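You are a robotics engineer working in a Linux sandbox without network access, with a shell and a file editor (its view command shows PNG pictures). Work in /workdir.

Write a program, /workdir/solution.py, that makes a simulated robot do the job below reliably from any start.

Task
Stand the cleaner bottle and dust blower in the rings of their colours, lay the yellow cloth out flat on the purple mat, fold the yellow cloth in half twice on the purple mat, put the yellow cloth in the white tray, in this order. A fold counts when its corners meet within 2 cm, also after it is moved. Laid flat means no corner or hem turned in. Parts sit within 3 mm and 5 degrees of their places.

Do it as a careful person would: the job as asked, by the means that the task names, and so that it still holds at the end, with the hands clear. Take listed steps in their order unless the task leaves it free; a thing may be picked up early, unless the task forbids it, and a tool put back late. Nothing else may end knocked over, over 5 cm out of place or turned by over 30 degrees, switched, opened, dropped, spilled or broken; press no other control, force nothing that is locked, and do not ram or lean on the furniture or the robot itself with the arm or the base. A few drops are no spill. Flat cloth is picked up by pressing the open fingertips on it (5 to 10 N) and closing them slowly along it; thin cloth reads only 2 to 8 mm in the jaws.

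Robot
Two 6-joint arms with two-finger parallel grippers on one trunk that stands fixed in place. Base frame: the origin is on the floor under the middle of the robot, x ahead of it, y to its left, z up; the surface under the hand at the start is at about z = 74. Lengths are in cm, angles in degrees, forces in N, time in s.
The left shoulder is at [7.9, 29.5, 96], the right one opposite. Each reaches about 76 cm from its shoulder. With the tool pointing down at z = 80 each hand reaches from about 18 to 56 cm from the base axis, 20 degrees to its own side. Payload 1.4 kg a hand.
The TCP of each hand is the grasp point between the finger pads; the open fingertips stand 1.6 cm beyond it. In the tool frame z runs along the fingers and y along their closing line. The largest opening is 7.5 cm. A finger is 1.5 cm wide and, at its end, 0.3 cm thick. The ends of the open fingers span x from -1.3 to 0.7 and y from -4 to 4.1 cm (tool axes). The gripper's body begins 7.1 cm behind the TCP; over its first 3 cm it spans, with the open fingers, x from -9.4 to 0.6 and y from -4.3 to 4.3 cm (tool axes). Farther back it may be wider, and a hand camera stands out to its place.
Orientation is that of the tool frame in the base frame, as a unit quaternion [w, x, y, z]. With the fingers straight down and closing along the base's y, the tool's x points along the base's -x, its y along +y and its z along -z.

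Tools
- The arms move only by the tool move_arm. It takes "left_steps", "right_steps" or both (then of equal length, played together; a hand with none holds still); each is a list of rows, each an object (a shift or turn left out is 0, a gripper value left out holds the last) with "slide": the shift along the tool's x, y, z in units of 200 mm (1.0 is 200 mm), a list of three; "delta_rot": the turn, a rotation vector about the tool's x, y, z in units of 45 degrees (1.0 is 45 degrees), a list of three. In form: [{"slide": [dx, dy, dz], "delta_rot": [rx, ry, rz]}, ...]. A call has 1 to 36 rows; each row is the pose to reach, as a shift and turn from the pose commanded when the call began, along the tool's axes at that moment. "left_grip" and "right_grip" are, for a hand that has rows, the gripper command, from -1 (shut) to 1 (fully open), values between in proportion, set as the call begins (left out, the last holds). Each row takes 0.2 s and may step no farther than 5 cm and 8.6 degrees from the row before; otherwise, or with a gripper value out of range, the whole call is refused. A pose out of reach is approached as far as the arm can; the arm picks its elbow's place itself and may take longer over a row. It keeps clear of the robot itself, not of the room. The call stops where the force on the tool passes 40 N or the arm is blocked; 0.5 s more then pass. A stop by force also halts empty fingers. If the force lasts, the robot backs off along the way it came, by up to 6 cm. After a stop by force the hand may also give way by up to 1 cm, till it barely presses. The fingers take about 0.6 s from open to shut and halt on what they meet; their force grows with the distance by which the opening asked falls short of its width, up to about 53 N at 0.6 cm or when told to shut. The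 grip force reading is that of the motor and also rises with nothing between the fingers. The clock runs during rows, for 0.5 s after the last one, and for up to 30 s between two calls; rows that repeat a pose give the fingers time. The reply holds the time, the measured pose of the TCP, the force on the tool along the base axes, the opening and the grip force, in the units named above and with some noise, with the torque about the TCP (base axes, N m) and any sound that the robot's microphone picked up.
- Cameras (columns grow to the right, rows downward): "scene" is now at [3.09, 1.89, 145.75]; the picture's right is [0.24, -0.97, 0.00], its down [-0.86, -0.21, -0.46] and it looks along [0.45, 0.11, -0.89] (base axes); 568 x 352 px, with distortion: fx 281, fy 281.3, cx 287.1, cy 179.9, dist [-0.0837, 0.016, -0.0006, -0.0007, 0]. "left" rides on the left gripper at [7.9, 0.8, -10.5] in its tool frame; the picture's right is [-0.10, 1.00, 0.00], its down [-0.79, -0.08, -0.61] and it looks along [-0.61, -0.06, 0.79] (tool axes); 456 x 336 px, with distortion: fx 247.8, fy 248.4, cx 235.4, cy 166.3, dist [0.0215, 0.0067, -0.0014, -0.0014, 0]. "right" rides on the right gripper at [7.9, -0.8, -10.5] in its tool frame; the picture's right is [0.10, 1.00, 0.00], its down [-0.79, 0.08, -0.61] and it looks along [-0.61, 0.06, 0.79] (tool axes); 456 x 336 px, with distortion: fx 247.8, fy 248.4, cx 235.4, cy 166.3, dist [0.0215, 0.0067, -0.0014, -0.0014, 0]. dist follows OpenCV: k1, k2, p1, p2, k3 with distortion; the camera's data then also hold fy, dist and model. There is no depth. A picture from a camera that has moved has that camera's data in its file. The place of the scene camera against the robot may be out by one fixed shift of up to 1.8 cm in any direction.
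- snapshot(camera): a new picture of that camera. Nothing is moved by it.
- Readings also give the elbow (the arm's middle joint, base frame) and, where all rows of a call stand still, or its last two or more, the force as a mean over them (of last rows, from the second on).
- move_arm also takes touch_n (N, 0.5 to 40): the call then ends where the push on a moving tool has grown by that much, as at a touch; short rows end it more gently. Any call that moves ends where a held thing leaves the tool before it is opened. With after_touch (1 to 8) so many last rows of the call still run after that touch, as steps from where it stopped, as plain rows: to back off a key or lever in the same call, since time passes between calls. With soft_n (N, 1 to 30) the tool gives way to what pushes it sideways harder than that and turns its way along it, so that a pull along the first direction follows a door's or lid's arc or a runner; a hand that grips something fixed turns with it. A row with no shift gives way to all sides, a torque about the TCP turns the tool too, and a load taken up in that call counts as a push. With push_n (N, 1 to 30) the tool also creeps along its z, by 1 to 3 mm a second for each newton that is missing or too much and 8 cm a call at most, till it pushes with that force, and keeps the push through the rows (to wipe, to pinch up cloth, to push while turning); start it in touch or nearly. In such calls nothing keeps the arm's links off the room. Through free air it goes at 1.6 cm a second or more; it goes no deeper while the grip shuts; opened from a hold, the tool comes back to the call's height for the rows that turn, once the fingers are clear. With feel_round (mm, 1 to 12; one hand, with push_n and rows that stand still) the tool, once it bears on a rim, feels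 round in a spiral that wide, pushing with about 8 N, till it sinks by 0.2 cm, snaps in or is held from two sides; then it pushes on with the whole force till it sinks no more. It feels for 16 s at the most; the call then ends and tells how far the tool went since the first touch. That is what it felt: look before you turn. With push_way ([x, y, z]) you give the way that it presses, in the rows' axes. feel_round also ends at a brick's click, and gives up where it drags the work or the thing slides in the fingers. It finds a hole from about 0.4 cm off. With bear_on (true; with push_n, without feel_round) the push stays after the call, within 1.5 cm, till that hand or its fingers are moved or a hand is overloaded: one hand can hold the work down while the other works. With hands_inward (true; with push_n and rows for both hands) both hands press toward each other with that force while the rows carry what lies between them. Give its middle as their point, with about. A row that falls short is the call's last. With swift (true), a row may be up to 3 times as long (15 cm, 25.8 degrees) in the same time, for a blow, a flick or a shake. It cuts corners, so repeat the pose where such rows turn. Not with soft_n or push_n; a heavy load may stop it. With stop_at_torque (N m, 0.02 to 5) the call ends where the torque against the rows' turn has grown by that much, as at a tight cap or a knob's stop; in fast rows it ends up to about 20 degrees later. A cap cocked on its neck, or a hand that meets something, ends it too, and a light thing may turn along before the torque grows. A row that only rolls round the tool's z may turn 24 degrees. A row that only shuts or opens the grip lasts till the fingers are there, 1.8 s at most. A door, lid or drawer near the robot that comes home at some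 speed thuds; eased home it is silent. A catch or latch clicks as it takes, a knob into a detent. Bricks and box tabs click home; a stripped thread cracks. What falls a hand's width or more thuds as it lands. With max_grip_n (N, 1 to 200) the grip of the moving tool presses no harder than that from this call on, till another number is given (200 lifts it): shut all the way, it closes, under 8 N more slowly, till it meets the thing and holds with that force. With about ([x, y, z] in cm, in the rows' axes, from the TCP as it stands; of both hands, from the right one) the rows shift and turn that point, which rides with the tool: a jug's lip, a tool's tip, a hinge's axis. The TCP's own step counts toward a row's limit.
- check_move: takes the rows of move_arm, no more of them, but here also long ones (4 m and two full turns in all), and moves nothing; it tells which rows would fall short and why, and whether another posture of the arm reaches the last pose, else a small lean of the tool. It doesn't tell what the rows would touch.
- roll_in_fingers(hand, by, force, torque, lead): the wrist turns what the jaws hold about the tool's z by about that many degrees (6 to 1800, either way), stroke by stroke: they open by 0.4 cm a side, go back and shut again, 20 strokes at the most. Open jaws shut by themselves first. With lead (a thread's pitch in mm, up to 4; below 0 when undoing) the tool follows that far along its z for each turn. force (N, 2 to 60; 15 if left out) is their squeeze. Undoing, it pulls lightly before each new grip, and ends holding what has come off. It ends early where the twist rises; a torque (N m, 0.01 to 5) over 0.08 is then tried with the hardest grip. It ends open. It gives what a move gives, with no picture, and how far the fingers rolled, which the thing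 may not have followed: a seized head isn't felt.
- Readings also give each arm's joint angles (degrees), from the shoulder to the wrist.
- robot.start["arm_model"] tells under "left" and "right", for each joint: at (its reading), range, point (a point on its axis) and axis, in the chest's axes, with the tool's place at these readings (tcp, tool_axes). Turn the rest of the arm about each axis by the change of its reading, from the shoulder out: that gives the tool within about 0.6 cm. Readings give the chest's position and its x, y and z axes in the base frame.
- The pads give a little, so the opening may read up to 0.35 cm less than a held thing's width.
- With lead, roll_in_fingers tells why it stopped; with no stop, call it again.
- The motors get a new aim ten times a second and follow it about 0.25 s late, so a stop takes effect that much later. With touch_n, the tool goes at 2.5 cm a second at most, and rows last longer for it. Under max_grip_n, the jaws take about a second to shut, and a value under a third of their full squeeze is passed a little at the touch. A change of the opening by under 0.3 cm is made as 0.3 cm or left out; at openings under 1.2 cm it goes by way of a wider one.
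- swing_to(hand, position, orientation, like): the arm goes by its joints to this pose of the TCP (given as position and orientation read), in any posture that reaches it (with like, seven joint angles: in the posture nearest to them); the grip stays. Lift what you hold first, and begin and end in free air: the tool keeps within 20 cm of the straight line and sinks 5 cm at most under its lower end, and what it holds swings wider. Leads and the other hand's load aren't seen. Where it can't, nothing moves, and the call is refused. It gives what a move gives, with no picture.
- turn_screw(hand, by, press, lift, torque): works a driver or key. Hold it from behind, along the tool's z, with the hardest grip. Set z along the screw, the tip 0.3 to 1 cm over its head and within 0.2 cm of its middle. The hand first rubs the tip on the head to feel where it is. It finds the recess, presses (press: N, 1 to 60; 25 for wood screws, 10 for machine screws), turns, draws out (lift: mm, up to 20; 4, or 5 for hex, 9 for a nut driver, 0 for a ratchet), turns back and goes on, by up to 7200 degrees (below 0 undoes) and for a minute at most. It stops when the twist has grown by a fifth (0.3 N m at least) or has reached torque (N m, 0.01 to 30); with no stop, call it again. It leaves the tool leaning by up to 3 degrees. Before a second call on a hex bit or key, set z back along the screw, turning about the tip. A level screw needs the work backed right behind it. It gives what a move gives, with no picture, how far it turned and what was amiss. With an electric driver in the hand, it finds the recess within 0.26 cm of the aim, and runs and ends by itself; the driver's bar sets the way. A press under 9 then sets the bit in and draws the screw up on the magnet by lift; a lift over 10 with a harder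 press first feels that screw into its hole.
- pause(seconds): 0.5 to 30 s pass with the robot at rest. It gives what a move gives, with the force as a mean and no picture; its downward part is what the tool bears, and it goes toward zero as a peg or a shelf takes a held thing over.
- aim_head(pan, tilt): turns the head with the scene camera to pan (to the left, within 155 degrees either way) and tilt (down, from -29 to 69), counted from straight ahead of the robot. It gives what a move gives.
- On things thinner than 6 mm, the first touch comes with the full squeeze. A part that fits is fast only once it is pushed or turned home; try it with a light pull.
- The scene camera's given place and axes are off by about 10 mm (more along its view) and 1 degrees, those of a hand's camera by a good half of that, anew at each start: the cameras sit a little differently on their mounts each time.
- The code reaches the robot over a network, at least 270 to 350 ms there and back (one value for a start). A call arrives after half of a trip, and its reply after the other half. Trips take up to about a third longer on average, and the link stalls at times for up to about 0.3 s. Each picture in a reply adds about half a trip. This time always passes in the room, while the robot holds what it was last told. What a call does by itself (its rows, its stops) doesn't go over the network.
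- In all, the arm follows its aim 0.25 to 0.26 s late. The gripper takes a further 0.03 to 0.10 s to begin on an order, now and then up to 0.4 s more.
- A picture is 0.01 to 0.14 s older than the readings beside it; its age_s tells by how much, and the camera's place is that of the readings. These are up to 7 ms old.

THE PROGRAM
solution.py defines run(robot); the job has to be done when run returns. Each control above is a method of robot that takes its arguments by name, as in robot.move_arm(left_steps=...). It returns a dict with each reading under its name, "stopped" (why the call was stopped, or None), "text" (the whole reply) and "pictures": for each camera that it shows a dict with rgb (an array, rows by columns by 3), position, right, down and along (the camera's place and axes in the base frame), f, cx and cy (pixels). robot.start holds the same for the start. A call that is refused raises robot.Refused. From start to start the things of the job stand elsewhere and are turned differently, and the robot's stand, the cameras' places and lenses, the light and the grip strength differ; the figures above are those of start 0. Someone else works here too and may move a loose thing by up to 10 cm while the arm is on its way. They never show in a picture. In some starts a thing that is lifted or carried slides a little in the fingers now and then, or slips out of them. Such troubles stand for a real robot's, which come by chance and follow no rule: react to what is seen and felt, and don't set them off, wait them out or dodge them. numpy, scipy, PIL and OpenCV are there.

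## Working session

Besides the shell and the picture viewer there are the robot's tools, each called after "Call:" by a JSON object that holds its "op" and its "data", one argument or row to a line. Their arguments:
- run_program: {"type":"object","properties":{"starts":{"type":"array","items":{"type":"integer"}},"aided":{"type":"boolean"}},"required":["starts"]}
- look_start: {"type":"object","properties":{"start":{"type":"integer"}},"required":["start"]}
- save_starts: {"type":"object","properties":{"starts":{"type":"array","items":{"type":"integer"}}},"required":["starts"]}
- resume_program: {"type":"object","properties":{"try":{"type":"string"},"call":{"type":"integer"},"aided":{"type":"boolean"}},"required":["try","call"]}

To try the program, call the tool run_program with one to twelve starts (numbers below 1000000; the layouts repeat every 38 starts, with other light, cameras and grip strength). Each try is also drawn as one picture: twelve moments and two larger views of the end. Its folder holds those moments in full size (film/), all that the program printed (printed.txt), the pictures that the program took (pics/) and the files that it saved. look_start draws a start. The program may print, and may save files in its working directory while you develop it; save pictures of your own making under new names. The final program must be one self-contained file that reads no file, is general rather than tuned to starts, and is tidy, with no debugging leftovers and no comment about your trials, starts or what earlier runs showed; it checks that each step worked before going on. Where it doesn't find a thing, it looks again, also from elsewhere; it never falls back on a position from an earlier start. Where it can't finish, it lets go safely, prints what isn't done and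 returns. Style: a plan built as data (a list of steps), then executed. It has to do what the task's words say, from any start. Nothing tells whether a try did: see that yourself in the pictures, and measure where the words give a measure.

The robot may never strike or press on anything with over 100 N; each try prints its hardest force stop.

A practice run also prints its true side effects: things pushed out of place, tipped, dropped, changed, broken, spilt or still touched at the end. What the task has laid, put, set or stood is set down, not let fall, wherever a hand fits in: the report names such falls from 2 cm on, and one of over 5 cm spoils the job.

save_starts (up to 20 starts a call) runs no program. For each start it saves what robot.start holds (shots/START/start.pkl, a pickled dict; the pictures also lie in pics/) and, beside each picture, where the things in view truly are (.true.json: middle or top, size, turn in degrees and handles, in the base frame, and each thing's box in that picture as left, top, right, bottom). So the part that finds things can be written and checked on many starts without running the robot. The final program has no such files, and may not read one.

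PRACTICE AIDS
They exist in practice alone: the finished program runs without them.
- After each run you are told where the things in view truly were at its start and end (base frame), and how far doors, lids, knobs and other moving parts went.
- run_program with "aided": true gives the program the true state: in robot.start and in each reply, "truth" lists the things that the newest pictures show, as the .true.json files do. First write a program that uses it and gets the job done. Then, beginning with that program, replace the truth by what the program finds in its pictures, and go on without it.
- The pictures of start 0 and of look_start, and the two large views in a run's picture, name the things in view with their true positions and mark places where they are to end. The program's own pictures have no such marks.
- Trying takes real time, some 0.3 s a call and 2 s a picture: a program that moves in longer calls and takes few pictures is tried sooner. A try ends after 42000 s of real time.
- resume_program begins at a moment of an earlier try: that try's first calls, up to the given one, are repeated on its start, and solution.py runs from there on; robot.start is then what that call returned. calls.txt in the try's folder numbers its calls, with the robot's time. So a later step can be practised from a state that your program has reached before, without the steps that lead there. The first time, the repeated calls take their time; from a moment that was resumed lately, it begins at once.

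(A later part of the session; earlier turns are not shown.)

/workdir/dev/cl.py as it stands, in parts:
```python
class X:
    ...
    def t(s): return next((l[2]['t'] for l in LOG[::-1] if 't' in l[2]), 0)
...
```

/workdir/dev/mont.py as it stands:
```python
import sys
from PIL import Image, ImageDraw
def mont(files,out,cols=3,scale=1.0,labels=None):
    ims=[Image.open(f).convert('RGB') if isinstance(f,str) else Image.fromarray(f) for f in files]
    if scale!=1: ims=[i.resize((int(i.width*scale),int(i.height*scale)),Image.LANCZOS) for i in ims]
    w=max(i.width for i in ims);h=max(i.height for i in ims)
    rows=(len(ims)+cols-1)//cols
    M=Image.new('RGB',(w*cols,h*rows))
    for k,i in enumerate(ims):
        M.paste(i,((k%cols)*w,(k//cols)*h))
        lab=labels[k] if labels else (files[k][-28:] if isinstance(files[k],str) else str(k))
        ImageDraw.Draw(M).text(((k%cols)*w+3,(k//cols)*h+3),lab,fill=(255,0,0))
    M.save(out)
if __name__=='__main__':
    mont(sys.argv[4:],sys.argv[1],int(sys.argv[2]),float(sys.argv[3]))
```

```bash
cd /workdir; cat src/10_geometry.py src/20_rig.py
```

```text
import math

import cv2
import numpy as np
from scipy.optimize import least_squares
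from scipy.spatial.transform import Rotation

HANDS = ("left", "right")
UP = np.array([0.0, 0.0, 1.0])
FINGERS_DOWN = np.diag([-1.0, 1.0, -1.0])
TIP = 1.6             # the fingertips stand this far beyond the TCP
JAWS = 7.5            # largest opening

# Hue and its leeway, range of saturation, range of brightness.
COLOURS = {"purple": (266, 30, (0.2, 1), (0.1, 1)), "yellow": (46, 16, (0.45, 1), (0.06, 1)),
           "red": (2, 20, (0.4, 1), (0.08, 1)), "blue": (214, 21, (0.33, 1), (0.1, 1)),
           "pale": (0, 180, (0, 0.27), (0.25, 1)), "black": (0, 180, (0, 1), (0, 0.27))}


class Trouble(Exception):
    """A step cannot be finished."""


# ---------------------------------------------------------------- geometry

def turn(vector):
    """Rotation matrix of a rotation vector in degrees."""
    return Rotation.from_rotvec(np.array(vector, float), degrees=True).as_matrix()


def turn_of(matrix):
    return Rotation.from_matrix(matrix).as_rotvec(degrees=True)


def unit(v):
    v = np.asarray(v, float)
    return v / (np.linalg.norm(v, axis=-1, keepdims=True) + 1e-12)


def length(v):
    return np.linalg.norm(v, axis=-1)


def heading(degrees):
    return np.array([math.cos(math.radians(degrees)), math.sin(math.radians(degrees))])


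def bearing(v):
    return math.degrees(math.atan2(v[1], v[0]))


def wrap(degrees, period=360.0):
    return (degrees + period / 2) % period - period / 2


def left_of(v):
    v = np.asarray(v, float)
    return np.stack([-v[..., 1], v[..., 0]], -1)


def at(xy, z):
    xy = np.asarray(xy, float)[..., :2]
    return np.concatenate([xy, np.broadcast_to(z, xy.shape[:-1])[..., None]], -1)


def facing(yaw, lean=0.0, roll=0.0):
    """Tool axes with the camera looking along yaw and the fingers leaning that way from straight down."""
    return turn([0, 0, yaw]) @ turn([0, -lean, 0]) @ FINGERS_DOWN @ turn([0, 0, roll])


def other(hand):
    return HANDS[hand == "left"]


class Linkage:
    """Closed-form kinematics of one arm, with its lengths taken from the arm model."""

    JOINTS = [0, 1, 3, 4, 5, 6]

    def __init__(self, model, chest):
        points = np.array(model["point"], float)[self.JOINTS] + chest
        axes = unit(np.array(model["axis"], float)[self.JOINTS])
        self.limits = np.array(model["range"], float)[self.JOINTS]
        self.base = points[0, :2]
        self.sign = np.sign(axes[0, 2])
        self.shoulder = np.array([length(points[1, :2] - self.base), points[1, 2]])
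        self.upper = length(points[2] - points[1])
        self.fore = length(points[3] - points[2])
        reading = np.array(model["at"], float)[self.JOINTS]
        out = at(heading(self.sign * reading[0]), 0)
        forearm = points[3] - points[2]
        self.crook = reading[1] + reading[2] - math.degrees(math.atan2(forearm @ out, forearm[2]))
        wrist = points[4] + axes[4] * ((points[3] - points[4]) @ axes[4])
        self.link = length(wrist - points[3])
        self.wrist = np.array(model["tool_axes"], float) @ (wrist - chest - model["tcp"])

    def chain(self, q):
        """Shoulder, elbow and both wrist joints, then the TCP and the tool axes."""
        yaw = self.sign * q[0]
        out = at(heading(yaw), 0)
        joints = [at(self.base, self.shoulder[1]) + out * self.shoulder[0]]
        pitch = q[1] + q[2] + q[3]
        for size, angle in ((self.upper, q[1]), (self.fore, q[1] + q[2] - self.crook), (self.link, pitch)):
            joints.append(joints[-1] + size * (out * math.sin(math.radians(angle)) + UP * math.cos(math.radians(angle))))
        first, second, third = turn([[0, 0, yaw], [0, pitch - 180, 0], [self.sign * (90 - q[4]), 0, 0]])
        axes = first @ second @ third @ FINGERS_DOWN @ turn([0, 0, self.sign * q[5]])
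        return np.array(joints), joints[-1] - axes @ self.wrist, axes

    def forward(self, q):
        return self.chain(q)[1:]

    def inverse(self, position, axes):
        """Joint angles for a tool pose; a negative elbow angle says that it is too far away."""
        wrist = position + axes @ self.wrist
        yaw = bearing(wrist[:2] - self.base)
        out = at(heading(yaw), 0)
        along = axes[:, 2]
        pitch = math.atan2(along @ out, along[2]) % (2 * math.pi)
        swing = math.degrees(math.asin(np.clip(along[:2] @ left_of(out), -1, 1)))
        r = length(wrist[:2] - self.base) - self.shoulder[0] - self.link * math.sin(pitch)
        z = wrist[2] - self.shoulder[1] - self.link * math.cos(pitch)
        cosine = (r * r + z * z - self.upper ** 2 - self.fore ** 2) / (2 * self.upper * self.fore)
        bend = math.acos(min(max(cosine, -1), 1))
        shoulder = math.degrees(math.atan2(r, z) - math.atan2(self.fore * math.sin(bend), self.upper + self.fore * math.cos(bend)))
        elbow = math.degrees(bend) + self.crook - 200 * max(cosine - 1, 0)
        back = out * math.cos(pitch) - UP * math.sin(pitch)
        roll = math.degrees(math.atan2(-(back @ axes[:, 1]), back @ axes[:, 0]))
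        return np.array([self.sign * yaw, shoulder, elbow, math.degrees(pitch) - shoulder - elbow,
                         90 - self.sign * swing, self.sign * roll])

    def slack(self, q):
        """Degrees left before a joint ends or the elbow is straight."""
        return min((q - self.limits[:, 0]).min(), (self.limits[:, 1] - q).min(), q[2] - self.crook - 12)


class View:
    """A picture with its camera: projects points of the room and casts rays through pixels."""

    def __init__(self, picture):
        self.rgb = np.asarray(picture["rgb"])
        self.given = (np.array(picture["position"], float),
                      Rotation.from_matrix(np.array([picture[k] for k in ("right", "down", "along")], float).T).as_matrix())
        self.position, self.axes = self.given
        self.focal = picture["f"]
        self.lens = np.array([[picture["f"], 0, picture["cx"]], [0, picture.get("fy", picture["f"]), picture["cy"]], [0, 0, 1.0]])
        self.distortion = np.array(picture.get("dist", np.zeros(5)), float)
        self.smooth = cv2.GaussianBlur(self.rgb.astype(np.float32), (0, 0), 0.7)
        self.hue, self.saturation, self.value = cv2.split(cv2.cvtColor(self.smooth / 255, cv2.COLOR_RGB2HSV))
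        self.colours = {}

    def project(self, points):
        local = (np.asarray(points, float) - self.position) @ self.axes
        x, y = np.moveaxis(local[..., :2] / np.maximum(local[..., 2:], 1e-3), -1, 0)
        r2 = np.minimum(x * x + y * y, 2.5)
        k1, k2, p1, p2, k3 = self.distortion
        gain = 1 + r2 * (k1 + r2 * (k2 + r2 * k3))
        u = x * gain + 2 * p1 * x * y + p2 * (r2 + 2 * x * x)
        v = y * gain + p1 * (r2 + 2 * y * y) + 2 * p2 * x * y
        return np.stack([u, v], -1) * self.lens.diagonal()[:2] + self.lens[:2, 2]

    def local_rays(self, pixels):
        pixels = np.asarray(pixels, float)
        if not pixels.size:
            return np.zeros((0, 3))
        flat = cv2.undistortPointsIter(pixels.reshape(-1, 1, 2), self.lens, self.distortion, None, None,
                                       (cv2.TERM_CRITERIA_COUNT, 12, 0))
        return unit(at(flat.reshape(pixels.shape), 1.0))

    def rays(self, pixels):
        return self.local_rays(pixels) @ self.axes.T

    def on_plane(self, pixels, z):
        rays = self.rays(pixels)
        return self.position + rays * ((z - self.position[2]) / np.minimum(rays[..., 2:], -1e-3))

    def shows(self, pixels, margin=2):
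        height, width = self.hue.shape
        return np.all((pixels >= margin) & (pixels <= np.array([width, height]) - 1 - margin), -1)

    def colour(self, name):
        """Which pixels have a named colour."""
        if name not in self.colours:
            hue, width, saturation, value = COLOURS[name]
            self.colours[name] = ((np.abs(wrap(self.hue - hue)) <= width) & (self.saturation >= saturation[0]) &
                                  (self.saturation <= saturation[1]) & (self.value >= value[0]) & (self.value <= value[1]))
        return self.colours[name]


def sample(image, pixels):
    """Values of an image between its pixels; zero outside of it."""
    spots = np.asarray(pixels, np.float32)
    rows = spots.reshape(-1, spots.shape[-2] if spots.ndim > 1 else 1, 2)
    if not rows.size:
        return np.zeros(spots.shape[:-1] + image.shape[2:])
    return cv2.remap(np.asarray(image, np.float32), rows, None, cv2.INTER_LINEAR).reshape(spots.shape[:-1] + image.shape[2:])


def outlines(mask, least=100):
    found = cv2.findContours(mask.astype(np.uint8), cv2.RETR_EXTERNAL, cv2.CHAIN_APPROX_NONE)[0]
    return sorted((c[:, 0].astype(float) for c in found if cv2.contourArea(c) >= least), key=len, reverse=True)


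def outward(outline, span=3):
    """Unit normals of a closed outline."""
    normals = unit(left_of(np.roll(outline, -span, 0) - np.roll(outline, span, 0)))
    return -normals * np.sign(cv2.contourArea(outline.astype(np.float32), True))


def steepest(image, pixels, normals, reach):
    """Where a grey image rises most along each normal, or a coloured one changes most, and by how much a pixel."""
    steps = np.arange(-reach - 0.5, reach + 0.51, 0.25)
    values = sample(image, pixels[:, None] + steps[:, None] * normals[:, None])
    rise = values[:, 4:] - values[:, :-4]
    if rise.ndim == 3:
        rise = length(rise)
    peak = rise.max(1)
    near = np.abs(np.arange(rise.shape[1]) - rise.argmax(1)[:, None]) < 8
    weight = np.clip(rise - 0.7 * peak[:, None], 0, None) * near
    return pixels + normals * (weight @ steps[2:-2] / (weight.sum(1) + 1e-9))[:, None], peak


def grid(reach, step):
    """Points of a square grid round the origin."""
    ticks = np.arange(-reach, reach + step / 2, step)
    return np.stack(np.meshgrid(ticks, ticks, indexing="ij"), -1).reshape(-1, 2)


# ---------------------------------------------------------------- the robot

class Arm:
    """One arm: its linkage, its calibration and the pose that it was last told."""

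    def __init__(self, hand, start):
        self.hand = hand
        self.linkage = Linkage(start["arm_model"][hand], np.array(start["chest position"], float))
        self.offsets = np.zeros(6)
        self.take(start)
        self.told = self.read
        self.adrift = False

    def take(self, reply):
        w, x, y, z = reply[self.hand + "_orientation"]
        self.read = np.array(reply[self.hand + "_position"], float), Rotation.from_quat([x, y, z, w]).as_matrix()
        self.joints = self.linkage.inverse(*self.read)
        self.gap = reply[self.hand + "_finger_gap"]
        self.force = np.array(reply.get(self.hand + "_mean force", reply[self.hand + "_ft_force"]), float)

    @property
    def pose(self):
        """Where the tool truly is."""
        return self.linkage.forward(self.joints + self.offsets)

    @property
    def goal(self):
        """Where the tool would truly be if it had followed its last command exactly."""
        return self.linkage.forward(self.linkage.inverse(*self.told) + self.offsets)

    def command_for(self, pose):
        q = self.linkage.inverse(*pose)
        if q[2] <= self.linkage.crook:
            return pose
        return self.linkage.forward(q - self.offsets)

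    def slack(self, pose):
        return self.linkage.slack(self.linkage.inverse(*pose) - self.offsets)

    def bearing_to(self, point):
        return bearing(np.asarray(point)[:2] - self.linkage.base)


def between(a, b, share):
    return a[0] + (b[0] - a[0]) * share, a[1] @ turn(turn_of(a[1].T @ b[1]) * share)


def shifted(pose, shift):
    return pose[0] + shift, pose[1]


def in_steps(starts, legs, step, twist=7.5):
    """Cuts the legs of a way into steps; a leg holds one pose for each hand."""
    rows = []
    for leg in legs:
        count = max(max(length(b[0] - a[0]) / step, length(turn_of(a[1].T @ b[1])) / twist) for a, b in zip(starts, leg))
        count = max(1, math.ceil(count))
        rows += [[between(a, b, (i + 1) / count) for a, b in zip(starts, leg)] for i in range(count)]
        starts = leg
    return rows


class Rig:
    """The robot, moved by true poses in the base frame."""

    def __init__(self, robot):
        self.robot = robot
        self.arms = {hand: Arm(hand, robot.start) for hand in HANDS}

    def call(self, name, **arguments):
        reply = getattr(self.robot, name)(**arguments)
        if "left_position" in reply:
            for arm in self.arms.values():
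                arm.take(reply)
        return reply

    def move(self, ways, step=3.5, hold=0, opening=None, exact=False, **options):
        """Moves the hands through their way points, step cm a row; says whether they got through.

        With exact, the command makes up for how far each hand now rests off its last command."""
        arms = [self.arms[hand] for hand in ways]
        ways = [way if isinstance(way, list) else [way] for way in ways.values()]
        if exact:
            ways = [[shifted(pose, np.clip(arm.goal[0] - arm.pose[0], -1, 1)) for pose in way] for arm, way in zip(arms, ways)]
        rows = in_steps([arm.goal for arm in arms], zip(*ways), step)
        rows = [[arm.command_for(pose) for arm, pose in zip(arms, row)] for row in rows + rows[-1:] * hold]
        rows = in_steps([arm.told for arm in arms], rows, 4.9, 8.4)
        for first in range(0, len(rows), 36):
            part = rows[first:first + 36]
            arguments = dict(options)
            for arm, poses in zip(arms, zip(*part)):
                position, axes = arm.told
                arguments[arm.hand + "_steps"] = [{"slide": ((p - position) @ axes / 20).round(6).tolist(),
                                                   "delta_rot": (turn_of(axes.T @ a) / 45).round(6).tolist()} for p, a in poses]
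                if opening is not None:
                    arguments[arm.hand + "_grip"] = 2 * opening / JAWS - 1
            reply = self.call("move_arm", **arguments)
            yielding = "push_n" in options or "soft_n" in options
            short = bool(reply["stopped"])
            for arm, pose in zip(arms, part[-1]):
                short |= not yielding and (length(arm.read[0] - pose[0]) > 2.5 or length(turn_of(arm.read[1].T @ pose[1])) > 8)
            for arm, pose in zip(arms, part[-1]):
                arm.told = arm.read if short or yielding or arm.adrift else pose
                arm.adrift = short or yielding
            if short:
                return False
        return True

    def grip(self, hands, opening, **options):
        """Opens or shuts fingers with the hands at rest."""
        for hand in hands:
            options.update({hand + "_steps": [{}], hand + "_grip": 2 * opening / JAWS - 1})
        self.call("move_arm", **options)
```

```bash
cd /workdir; cat dev/hooks.py dev/cl.py dev/e7.py dev/g.py dev/p.py; cat src/60_job.py
```

```text
import pickle, time
LOG = []
OUT = open('dbg.txt', 'w')
np.set_printoptions(suppress=True, linewidth=220, precision=2)
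def dbg(*a): print('[%d]' % len(LOG), *a, file=OUT, flush=True)
_call = Rig.call
def _logged(self, name, **kw):
    t0 = time.time()
    r = _call(self, name, **kw)
    LOG.append((name, {k: (v if not k.endswith('_steps') else len(v)) for k, v in kw.items()}, {k: v for k, v in r.items() if k != 'text'}, time.time() - t0))
    if r.get('stopped'): dbg('   STOPPED', r['stopped'][:150])
    return r
Rig.call = _logged
def truth(robot, key, top=False):
    for r in [l[2] for l in LOG[::-1]] + [robot.start]:
        for t in r.get('truth', []):
            if key in t['name'] and ('top' in t) == top: return t
def dump(robot, extra=None):
    pickle.dump(dict(start=robot.start, log=LOG, extra=extra), open('log.pkl', 'wb'))
def short(v):
    if isinstance(v, Shape): return v.name
    if isinstance(v, View): return '<%s>' % getattr(v, 'name', '')
    if isinstance(v, np.ndarray):
        if v.shape == (3, 3): return 'R(z=%s)' % v[:, 2].round(2)
        return str(v.round(2)) if v.size < 13 else '<%s>' % (v.shape,)
    if isinstance(v, (tuple, list)): return '(' + ', '.join(short(x) for x in v[:6]) + ')'
    if isinstance(v, dict): return '{' + ', '.join(f'{short(k)}: {short(x)}' for k, x in v.items()) + '}'
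    if isinstance(v, (float, np.floating)): return '%.2f' % v
    return str(v)[:40]
def trace(cls, *names, args=False):
    for name in names:
        def make(f, name):
            def g(self, *a, **k):
                t0 = time.process_time(); r = f(self, *a, **k)
                dbg(name, short(a) if args else '', '->', short(r), '(%.1fs)' % (time.process_time() - t0) if time.process_time() - t0 > 1 else ''); return r
            return g
        setattr(cls, name, make(getattr(cls, name), name))
def save_state(w, name):
    sv = w.survey
    pickle.dump(dict(state=sv.state, prior=sv.prior, mounts=sv.mounts, tray=w.tray, poses={t.name: p for t, p in w.poses.items()}, told={h: a.told for h, a in w.arms.items()},
                     start={k: v for k, v in w.rig.robot.start.items() if k in ('arm_model', 'chest position')}, call=len(LOG)), open(name + '.pkl', 'wb'))
    dbg('saved', name)
def load_state(robot, path):
    S = pickle.load(open('/workdir/runs/' + path + '.pkl', 'rb'))
    robot.start.update(S['start'])
    w = Worker(robot); sv = w.survey; sv.state, sv.prior, sv.mounts, w.tray = S['state'], S['prior'], S['mounts'], S['tray']
    for t in RINGS:
        if t.name in S['poses']: w.poses[t] = S['poses'][t.name]
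    for h, a in w.arms.items(): a.offsets = sv.state[sv.PARTS[h]][:6]; a.told = S['told'][h]
    return w
class X:
    "experiment helper"
    def __init__(s, w):
        s.w = w; s.rig = w.rig; s.sv = w.survey; s.A = w.arms; s.tags = []; s.robot = w.rig.robot
        s.tm = np.array(truth(s.robot, 'mat', True)['top']) if truth(s.robot, 'mat', True) else None
    def look(s, tag, cam='scene'):
        v = s.sv.look(cam); s.tags.append((tag, len(LOG)))
        c = truth(s.robot, 'cloth')
        if s.tm is None and truth(s.robot, 'mat', True): s.tm = np.array(truth(s.robot, 'mat', True)['top'])
        if c and cam == 'scene':
            C = s.corners(); dbg(tag, 't=%.0f' % s.t(), 'open', c['lies_open'], 'top', c['top_z'], ' '.join(str(x.round(1)) for x in C), 'sides', length(C - np.roll(C, -1, 0)).round(1), 'gaps', [a.gap for a in s.A.values()])
        return v
    def t(s): return next((l[2]['t'] for l in LOG[::-1] if 't' in l[2]), 0)
    def corners(s):
        C = np.array(truth(s.robot, 'cloth')['own_corners']); return at(s.sv.from_mat(C[:, :2] - s.tm[:2]), C[:, 2])
    def tip_pose(s, p, axes, z=0):
        return at(p, s.w.table + z) - axes[:, 2] * TIP, axes
    def pinch(s, hand, p, axes, opening=4.0, press=6, tag=None, force=30):
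        w = s.w; a = s.A[hand]
        w.travel(hand, s.tip_pose(p, axes, 3), opening=opening, hold=1)
        s.rig.move({hand: s.tip_pose(p, axes, 1.2)}, step=1, exact=True)
        if tag: s.look(tag + ' over', hand)
        s.rig.move({hand: s.tip_pose(p, axes, -1)}, step=.3, touch_n=3.5, exact=True)
        z0 = a.pose[0][2] + a.pose[1][2, 2] * TIP - w.table
        way = (a.told[1].T @ -UP).tolist()
        s.rig.move({hand: a.goal}, hold=3, push_n=press, push_way=way); f = a.force
        s.rig.move({hand: a.goal}, hold=7, opening=0, push_n=press, push_way=way, max_grip_n=force)
        dbg('pinch', hand, 'touch z %.2f' % z0, 'F', f, a.force, 'gap', a.gap, LOG[-1][2][hand + '_finger_force'], 'tip', a.pose[0] + a.pose[1][:, 2] * TIP - at(p, w.table), 't=%.0f' % s.t())
        if tag: s.look(tag + ' shut', hand)
        s.rig.move({hand: shifted(a.goal, 3 * UP)}, step=1)
        dbg('   lifted gap', a.gap, LOG[-1][2][hand + '_finger_force'])
        if tag: s.look(tag + ' up', hand)
def run(robot):
    w = load_state(robot, '011_start0/stood'); x = X(w); rig = w.rig; A = w.arms; T = w.table
    try:
        x.look('start')
        c = x.sv.from_mat(np.array(truth(robot, 'cloth')['centre'])[:2] - x.tm[:2]) + [-4, -2]
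        R = facing(A['right'].bearing_to(c), 15)
        w.travel('right', x.tip_pose(c, R, 10), opening=5); x.look('heap', 'right')
        rig.move({'right': x.tip_pose(c, R, 1.8)}, step=1.5); rig.grip(['right'], 0, max_grip_n=30); dbg('gap', A['right'].gap)
        rig.move({'right': [(at(c, T + 20), facing(10, 20)), (at([44, 0], T + 38), facing(40, 45)), (at([42, 12], T + 38), facing(50, 45))]}, step=2.5, hold=3)
        x.look('hang'); C = x.corners(); k = C[:, 2].argmin(); L = length(C[k] - A['right'].pose[0]); dbg('L', L)
        rig.move({'right': [(at([42, 12], T + L + 1), facing(50, 35)), (at([42, 12 - L + 2], T + 6), facing(45, 15)), (at([42, 12 - L - 3], T + 4), facing(45, 15))]}, step=2)
        v = x.look('laid'); C = x.corners(); k = C[:, 1].argmax()
        d = unit((A['right'].pose[0] - C[k])[:2])
        x.pinch('left', C[k][:2] + 2.6 * d, facing(bearing(d), 10), 4, tag='c1')
        x.look('c1 held')
        D = length(A['left'].pose[0] - A['right'].pose[0]); dbg('D', D)
        def both(xx, z, half, lean, yc=2): return {'left': (at([xx, yc + half], T + z), facing(-45, lean)), 'right': (at([xx, yc - half], T + z), facing(45, lean))}
        rig.move(both(36, 33, D / 2, 30), step=2, hold=3); x.look('hang2'); x.look('hang2', 'left')
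        C = x.corners(); H = T + 33 - C[:, 2].min()
        for b in (both(31, H + 1, D / 2, 25), both(31 + H - 3, 6, D / 2, 25), both(57, 3, D / 2, 25)): rig.move(b, step=2)
        x.look('laid2')
        rig.grip(['right'], 5); rig.move({'right': shifted(A['right'].goal, 10 * UP)}); w.park('right'); x.look('laid2 off')
        save_state(w, 'laid2')
    finally:
        dump(robot, x.tags)
# usage: g.py run [xscale] [ccols] [substring filters]: montage of tagged pictures
import sys,pickle,numpy as np
sys.path.insert(0,'/workdir/dev')
from mont import mont
scale=.75; cols=4; runs=[]; filt=[]
for a in sys.argv[1:]:
    if a[0]=='x' and a[1] in '.0123': scale=float(a[1:])
    elif a[0]=='c' and a[1:].isdigit(): cols=int(a[1:])
    elif '_start' in a: runs.append(a)
    else: filt.append(a)
ims=[];labs=[]
for run in runs:
    D=pickle.load(open(f'/workdir/runs/{run}/log.pkl','rb')); L=D['log']
    for tag,n in D['extra']:
        c=L[n-1][1]['camera']
        if filt and not any((f==tag+':'+c or f==tag or (f.endswith('*') and tag.startswith(f[:-1])) or f==':'+c) for f in filt): continue
        im=L[n-1][2]['pictures'][c]['rgb']
        ims.append(np.ascontiguousarray(np.array(__import__('cv2').resize(im[40:280,122:448],(456,336))) if c=='scene' else im[::-1,::-1])); labs.append(f'{run[9:]} {n} {tag}')
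mont(ims,'/workdir/view/a.png',cols,scale,labs)
# usage: p.py run idx idx ... (call numbers as in dbg.txt; nearest snapshot at or before)
import sys,pickle,numpy as np
sys.path.insert(0,'/workdir/dev')
from mont import mont
ims=[];labs=[]; scale=1; cols=4
for a in sys.argv[1:]:
    if a.startswith('x'): scale=float(a[1:]); continue
    if a.startswith('c'): cols=int(a[1:]); continue
    if '_' in a: run=a; L=pickle.load(open(f'/workdir/runs/{a}/log.pkl','rb'))['log']; continue
    i=int(a)-1
    while L[i][0]!='snapshot': i-=1
    c=L[i][1]['camera']; im=L[i][2]['pictures'][c]['rgb']
    ims.append(np.ascontiguousarray(im[:,56:512] if c=='scene' else im[::-1,::-1])); labs.append(f'{run} {i+1}')
mont(ims,'/workdir/view/a.png',cols,scale,labs)


# ---------------------------------------------------------------- the job

# Poses for the survey: distance from the arm's base, bearing from the mat's middle, height, turn, lean.
LOOKS = [(30, 0, 27, 0, 15), (33, -16, 22, 60, 10), (40, 0, 29, 35, 35), (41, 8, 21, 75, 5), (50, 0, 22, 0, 30),
         (41, -8, 21, -75, 5), (40, 0, 29, -35, 35), (33, 16, 22, -60, 10), (26, 0, 21, 0, -8)]

# Balls (x, y, z, radius in the tool's frame) that cover a finger, from its inner face on, and the rest of the hand.
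FINGER_BALLS = np.array([(0, 0.15, 1, 0.6), (-1, 0.7, -2, 1.4), (-1, 1, -5.5, 1.5), (-4, 1, -5.5, 1.5), (-8, 1, -7, 1.5)])
HAND_BALLS = np.array([(-4.4, 0, -12, 4.6), (-4.4, 0, -17, 4.5), (8, 0, -11, 2.4)])
PLATE = np.array([17.5, 42.0, 88.0])            # how far the robot's own plate reaches ahead, aside and up


def box_distance(beyond):
    """Distance from a box, given how far points lie beyond its faces."""
    return length(np.maximum(beyond, 0)) + np.minimum(beyond.max(-1), 0)


class Worker:
    """Moves and looks that every step of the job needs."""

    def __init__(self, robot):
        self.rig = Rig(robot)
        self.arms = self.rig.arms
        self.survey = Survey(self.rig)
        self.poses = {}         # where the bottle and the blower were last seen
        self.tray = None        # its middle and turn

    @property
    def table(self):
        return self.survey.table

    def parked(self, hand):
        way = self.survey.mat_yaw + (26 if hand == "left" else -12)
        return at(self.arms[hand].linkage.base + 17 * heading(way), self.table + 26), facing(way)

    def park(self, *hands):
        ways = {hand: self.route(hand, self.parked(hand)) for hand in hands or HANDS
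                if length(self.arms[hand].pose[0] - self.parked(hand)[0]) > 2}
        if ways:
            self.rig.move(ways, opening=JAWS)

    def in_tray(self, spot, height=TRAY_FLOOR):
        return at(self.tray[0] + turn([0, 0, self.tray[1]])[:2, :2] @ spot, self.table + height)

    def free_space(self, points, ignore):
        """Distance of each point from all on and round the table that a hand must not hit."""
        height = points[:, 2] - self.table
        x, y = self.survey.to_mat(points).T
        gaps = [MAT[0] / 2 - x, y + 52,
                box_distance(np.c_[points[:, 0], np.abs(points[:, 1]), points[:, 2]] - PLATE)]
        gaps += [box_distance(np.c_[length(points[:, :2] - arm.linkage.base) - 7, points[:, 2] - 104]) for arm in self.arms.values()]
        if self.tray:
            x, y = ((points[:, :2] - self.tray[0]) @ turn([0, 0, self.tray[1]])[:2, :2]).T
            rim = box_distance(np.abs(np.c_[x, y]) - TRAY / 2)
            walls = np.minimum(np.abs(rim), np.maximum(np.abs(x - 8.6), rim))
            gaps.append(box_distance(np.c_[walls - 0.3, height - TRAY_RIM - 0.8]))
        for thing, (base, frame) in self.poses.items():
            if thing is not ignore:
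                local = (points - base) @ frame
                gaps.append(box_distance(np.c_[length(local[:, :2]) - thing.radius, local[:, 2] - thing.height, -local[:, 2]]))
        return np.min(gaps, 0)

    def margin(self, hand, poses, ignore=None, load=None):
        """The least room, in cm, that the hand and the joints have at these poses; a load is a thing and its hold."""
        finger = FINGER_BALLS + [0, JAWS / 2, 0, 0]
        balls = [finger, finger * [1, -1, 1, 1], HAND_BALLS]
        if load:
            ignore, (base, frame) = load
            balls.append([(*(base + frame[:, 2] * level), ignore.radius) for level in np.arange(1.5, ignore.height - 1, 2.5)])
        balls = np.vstack(balls)
        points = np.vstack([position + balls[:, :3] @ axes.T for position, axes in poses])
        may_touch = np.tile(balls[:, 2] > -3, len(poses))
        gaps = np.minimum(self.free_space(points, ignore), points[:, 2] - self.table + 2.5 * may_touch)
        return min((gaps - np.tile(balls[:, 3], len(poses))).min(), min(self.arms[hand].slack(pose) for pose in poses) / 4)

    def route(self, hand, goal, load=None):
        """Way points to a pose: straight if that is clear, else over or round what stands in the way."""
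        arm = self.arms[hand]
        start = arm.goal
        joints = [arm.linkage.inverse(*pose) for pose in (start, goal)]
        side = at(unit(left_of(goal[0][:2] - start[0][:2])), 0)
        enough = min(2.5, self.margin(hand, [start, goal], load=load) - 0.1)
        tried = []
        for rise, aside in [(None, 0), (0, 0), (4, 0), (0, 7), (0, -7), (8, 0), (0, 13), (0, -13), (12, 0), (6, 10), (6, -10)]:
            way = []
            for share in (0.12, 0.5, 0.88):
                position = between(start, goal, share)[0] + side * aside * math.sin(math.pi * share) ** 0.5
                if rise is not None:
                    position[2] = max(start[0][2], goal[0][2]) + rise
                way.append((position, arm.linkage.forward(joints[0] + (joints[1] - joints[0]) * share)[1]))
            way.append(goal)
            tried.append((self.margin(hand, [row[0] for row in in_steps([start], zip(way), 3, 20)], load=load), way))
            if tried[-1][0] >= enough:
                return way
        return max(tried, key=lambda entry: entry[0])[1]

    def travel(self, hand, goal, load=None, **options):
        return self.rig.move({hand: self.route(hand, goal, load)}, **options)

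    def find_mat(self):
        view = self.survey.view("scene", self.rig.robot.start["pictures"]["scene"])
        for pan in (None, 0, -40, 40):
            if pan is not None:
                self.rig.call("aim_head", pan=pan, tilt=58)
                view = self.survey.look("scene")
            if self.survey.find_mat(view):
                return
        raise Trouble("the purple mat is not in sight")

    def calibrate(self):
        survey = self.survey
        self.find_mat()
        self.park()
        self.rig.call("aim_head", pan=bearing(survey.from_mat([0, 3])), tilt=60)
        view = survey.look("scene")
        survey.find_mat(view)
        survey.add(view)
        for hand, arm in self.arms.items():
            views = []
            for reach, swing, height, twist, lean in LOOKS:
                way = arm.bearing_to(survey.mat_middle) + swing
                pose = at(arm.linkage.base + reach * heading(way), self.table + height), facing(way + twist, lean)
                if arm.slack(pose) > 2:
                    self.rig.move({hand: pose}, hold=1)
                    views.append(survey.look(hand))
                    survey.add(views[-1])
            survey.add_fingers(views)
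            self.park(hand)
        if survey.solve() > 1.5:
            raise Trouble("the cameras do not agree on the mat's place")

    def overview(self):
        """A picture of the bench with both arms out of the way."""
        self.park()
        return self.survey.look("scene")

    def locate_tray(self, view):
        near = self.tray or (self.survey.from_mat([-14, 36]), self.survey.mat_yaw)
        score, middle, yaw = find_tray(view, self.table, *near)
        if score > 0.09:
            self.tray = middle, yaw
        return score > 0.09
```

```bash
cd /workdir; python dev/g.py 012_start0 x.8; ls runs/012_start0 runs/012_start0/film; cat runs/012_start0/calls.txt | cut -c1-200 | tail -36
```

```text
runs/012_start0:
calls.txt
dbg.txt
film
film.png
laid2.pkl
log.pkl
pics
printed.txt
solution.py

runs/012_start0/film:
00_0s.png
01_19s.png
02_37s.png
03_56s.png
04_74s.png
05_91s.png
06_110s.png
07_131s.png
08_153s.png
09_169s.png
10_186s.png
11_202s.png
81 134.8 s move_arm
82 137.2 s move_arm
83 138.4 s move_arm
84 141.1 s move_arm
85 141.4 s snapshot
86 144.0 s move_arm
87 144.3 s snapshot
88 146.9 s move_arm
89 147.2 s snapshot
90 149.4 s move_arm
91 152.8 s move_arm
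92 158.4 s move_arm
93 158.8 s snapshot
94 160.0 s move_arm
95 160.3 s snapshot
96 166.3 s move_arm
97 167.3 s move_arm
98 167.6 s snapshot
99 169.2 s move_arm
100 170.8 s move_arm
101 178.1 s move_arm
102 178.4 s snapshot
103 180.0 s move_arm
104 180.3 s snapshot
105 180.8 s snapshot
106 185.6 s move_arm
107 185.9 s snapshot
108 186.4 s snapshot
109 188.0 s move_arm
110 193.0 s move_arm
111 194.4 s move_arm
112 194.8 s snapshot
113 196.4 s move_arm
114 197.8 s move_arm
115 201.4 s move_arm
116 201.8 s snapshot
```

View /workdir/view/a.png

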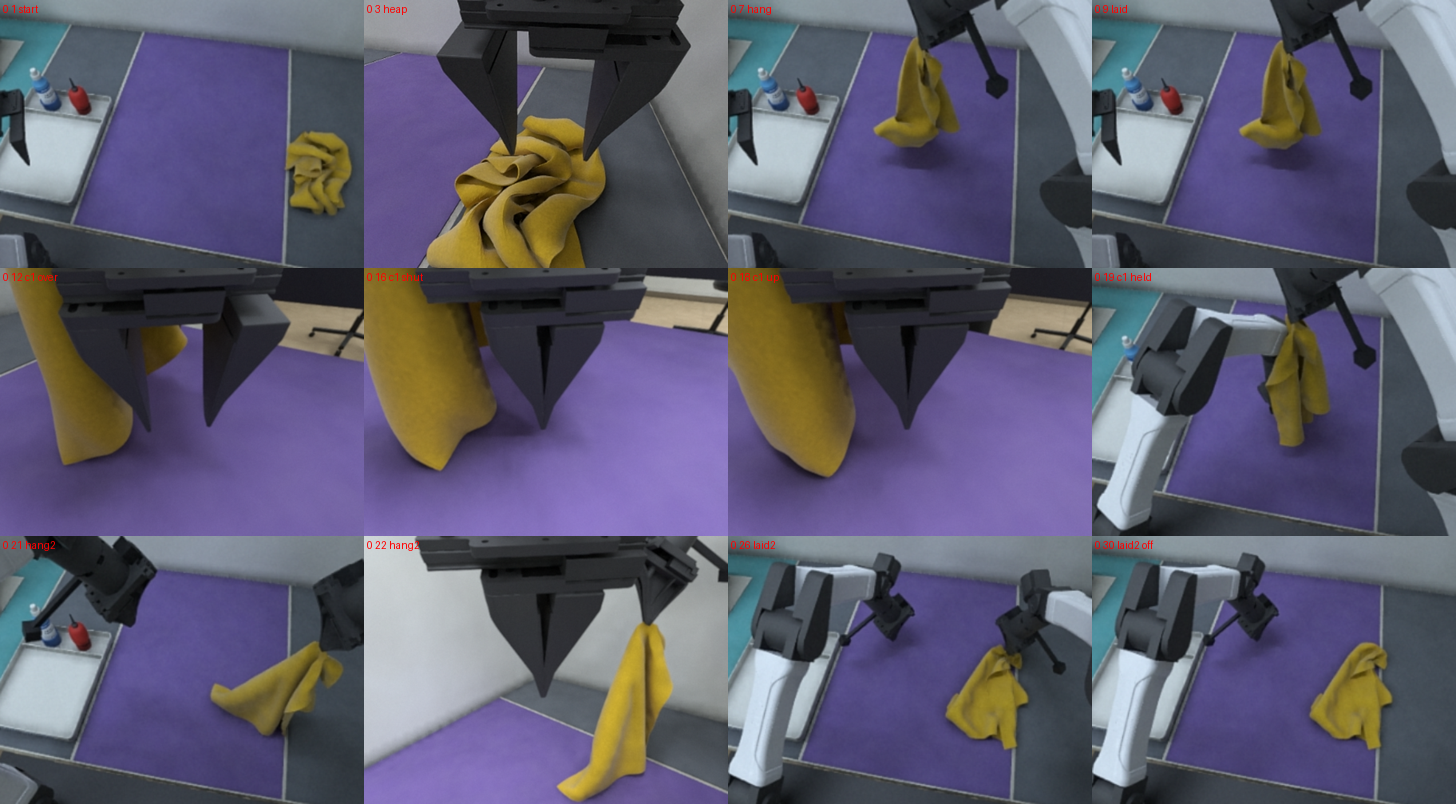

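```bash
cd /workdir; cat dev/lib.py dev/replay.py; python - <<'E'
import pickle,numpy as np
D=pickle.load(open('runs/012_start0/log.pkl','rb'))
for i,l in enumerate(D['log'][:12]):
    r=l[2]
    print(i+1,l[0],l[1],{k:v for k,v in r.items() if k not in('pictures','truth') and not k.startswith('left') and 'chest' not in k})
print([t for t in D['log'][0][2]['truth'] if 'cloth' in t['name']])
E
```

```text
import sys,json,glob,os,pickle
sys.path.insert(0,'/workdir/dev')
for f in sorted(glob.glob('/workdir/src/*.py')): exec(compile(open(f).read(),f,'exec'))
from mont import mont
from PIL import Image
np.set_printoptions(suppress=True,linewidth=200,precision=2)
def start(s):
    d=pickle.load(open(f'/workdir/shots/{s}/start.pkl','rb')); T={}
    for c in ['scene','left','right']:
        for t in json.load(open(f'/workdir/shots/{s}/pics/000_{c}.true.json'))['things']:
            T[t['name'].split()[-1]+('_top' if 'top' in t else '')]=t
    return d,T
def loadpic(f):
    p=json.load(open(f[:-4]+'.json')); p['rgb']=np.array(Image.open(f).convert('RGB')); return p
def loadrun(d): return pickle.load(open(f'/workdir/runs/{d}/log.pkl','rb'))
exec(open('/workdir/dev/lib.py').read())
class Fake:
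    def __init__(s,D): s.start=D['start']; s.log=D['log']; s.i=0
    def __getattr__(s,name):
        def f(**kw):
            n,k,r,dt=s.log[s.i]; s.i+=1
            assert n==name,(n,name,s.i); return r
        return f
def replay(run,state=None):
    D=loadrun(run); f=Fake(D)
    if state:
        S=pickle.load(open(f'/workdir/runs/{state}.pkl','rb')); f.start.update(S['start'])
        w=Worker(f); sv=w.survey; sv.state,sv.prior,sv.mounts,w.tray=S['state'],S['prior'],S['mounts'],S['tray']
        for h,a in w.arms.items(): a.offsets=sv.state[sv.PARTS[h]][:6]
    else:
        w=Worker(f); w.calibrate()
    w.log=D['log']; w.extra=D['extra']; return w
def view_at(w,n):
    "view of the snapshot at or before call n (1-based)"
    i=n-1
    while w.log[i][0]!='snapshot': i-=1
    j=i
    while j>=0 and 'left_position' not in w.log[j][2]: j-=1
    for a in w.arms.values(): a.take(w.log[j][2] if j>=0 else w.rig.robot.start)
    c=w.log[i][1]['camera']; v=w.survey.view(c,w.log[i][2]['pictures'][c]); v.truth={t['name'].split()[-1]+('_top' if 'top' in t else ''):t for t in w.log[i][2].get('truth',[])}; v.n=i+1
    return v
1 snapshot {'camera': 'scene'} {'stopped': None, 'taken': ''}
2 move_arm {'right_steps': 8, 'right_grip': 0.33333333333333326} {'stopped': None, 't': 146.9, 'right_position': [39.5, -25.85, 86.34], 'right_orientation': [0.163, -0.097, 0.982, 0.007], 'right_ft_force': [-2.8, -0.7, 0.1], 'right_ft_torque': [0.0, 0.04, -0.02], 'right_finger_gap': 5.0, 'right_finger_force': 0.0, 'right_joint angles': [7.4, 12.3, 0.0, 118.0, 31.0, 89.8, -3.9], 'right_elbow': [13.61, -29.0, 121.8], "right joints allow a turn about the tool's z of": [130.0, -120.0], 'head pan, tilt': [11.3, 60.1]}
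3 snapshot {'camera': 'right'} {'stopped': None, 'taken': ''}
4 move_arm {'right_steps': 6} {'stopped': None, 't': 149.4, 'right_position': [39.79, -25.95, 78.21], 'right_orientation': [0.164, -0.1, 0.981, 0.007], 'right_ft_force': [-0.2, 0.1, 1.0], 'right_ft_torque': [0.02, 0.04, 0.0], 'right_finger_gap': 5.0, 'right_finger_force': 0.1, 'right_joint angles': [7.2, 23.6, 0.0, 125.1, 12.5, 89.7, -4.3], 'right_elbow': [18.52, -28.4, 120.23], "right joints allow a turn about the tool's z of": [130.0, -120.0], 'head pan, tilt': [11.3, 60.1]}
5 move_arm {'max_grip_n': 30, 'right_steps': 1, 'right_grip': -1.0} {'stopped': None, 't': 152.8, 'right_position': [39.76, -25.93, 78.18], 'right_orientation': [0.162, -0.101, 0.982, 0.008], 'right_ft_force': [0.3, -0.2, 1.8], 'right_mean force': [-0.42, 0.23, 1.44], 'right_ft_torque': [0.03, 0.04, 0.03], 'right_finger_gap': 0.19, 'right_finger_force': 31.7, 'right_joint angles': [7.2, 23.7, 0.0, 125.1, 12.5, 89.5, -4.5], 'right_elbow': [18.52, -28.4, 120.23], "right joints allow a turn about the tool's z of": [130.0, -120.0], 'head pan, tilt': [11.3, 60.1]}
6 move_arm {'right_steps': 28} {'stopped': None, 't': 158.4, 'right_position': [43.16, 8.4, 112.84], 'right_orientation': [0.374, -0.391, 0.827, 0.152], 'right_ft_force': [-1.0, -0.9, -2.1], 'right_ft_torque': [0.01, -0.01, 0.01], 'right_finger_gap': 0.18, 'right_finger_force': 31.6, 'right_joint angles': [46.0, 42.9, 0.0, 18.6, 70.9, 89.0, -4.1], 'right_elbow': [19.9, -15.6, 115.3], 'right hand out of reach, approached as far as the arm can': "row 24 (row 24: the arm can't take that pose from this posture; short by 1.7 cm and 4.0 degrees)", "right joints allow a turn about the tool's z of": [30.0, -20.0], 'head pan, tilt': [11.3, 60.1]}
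7 snapshot {'camera': 'scene'} {'stopped': None, 'taken': ''}
8 move_arm {'right_steps': 31} {'stopped': None, 't': 160.0, 'right_position': [42.93, 8.34, 112.46], 'right_orientation': [0.368, -0.391, 0.83, 0.149], 'right_ft_force': [2.2, 2.8, -0.3], 'right_ft_torque': [-0.02, 0.02, -0.01], 'right_finger_gap': 0.18, 'right_finger_force': 32.1, 'right_joint angles': [46.1, 41.9, 0.0, 21.1, 70.3, 89.1, -4.0], 'right_elbow': [19.61, -15.9, 115.71], 'right hand out of reach, approached as far as the arm can': "row 1 (row 1: the arm can't take that pose from this posture; short by 1.2 cm and 7.0 degrees)", "right joints allow a turn about the tool's z of": [30.0, -20.0], 'head pan, tilt': [11.3, 60.1]}
9 snapshot {'camera': 'scene'} {'stopped': None, 'taken': ''}
10 move_arm {'left_steps': 27, 'left_grip': 0.06666666666666665} {'stopped': None, 't': 166.3, 'right_position': [42.33, 6.79, 111.24], 'right_orientation': [0.336, -0.391, 0.848, 0.124], 'right_ft_force': [-0.5, -2.1, -3.6], 'right_ft_torque': [-0.09, 0.06, -0.07], 'right_finger_gap': 0.19, 'right_finger_force': 32.2, 'right_joint angles': [45.9, 44.6, 0.0, 15.9, 77.5, 90.6, -3.8], 'right_elbow': [20.32, -15.19, 114.8], 'head pan, tilt': [11.3, 60.1]}
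11 move_arm {'left_steps': 4} {'stopped': None, 't': 167.3, 'right_position': [42.31, 6.79, 111.22], 'right_orientation': [0.335, -0.39, 0.849, 0.124], 'right_ft_force': [1.1, -1.2, -4.4], 'right_ft_torque': [-0.07, 0.07, -0.08], 'right_finger_gap': 0.19, 'right_finger_force': 32.5, 'right_joint angles': [45.9, 44.6, 0.0, 16.0, 77.5, 90.6, -3.8], 'right_elbow': [20.3, -15.32, 114.81], 'head pan, tilt': [11.3, 60.1]}
12 snapshot {'camera': 'left'} {'stopped': None, 'taken': ''}
[{'name': 'yellow cloth', 'centre': [43.9, -23.8, 75.8], 'corners': [[55.1, -19.7, 74.4], [34.5, -16.9, 75.7], [33.5, -28.1, 74.9], [51.8, -31.2, 75.5]], 'top_z': 79.9, 'own_corners': [[37.6, -19.3, 74.1], [36.0, -30.8, 74.1], [51.3, -24.1, 74.1], [43.5, -15.6, 74.5]], 'lies_open': 0.25}]
```

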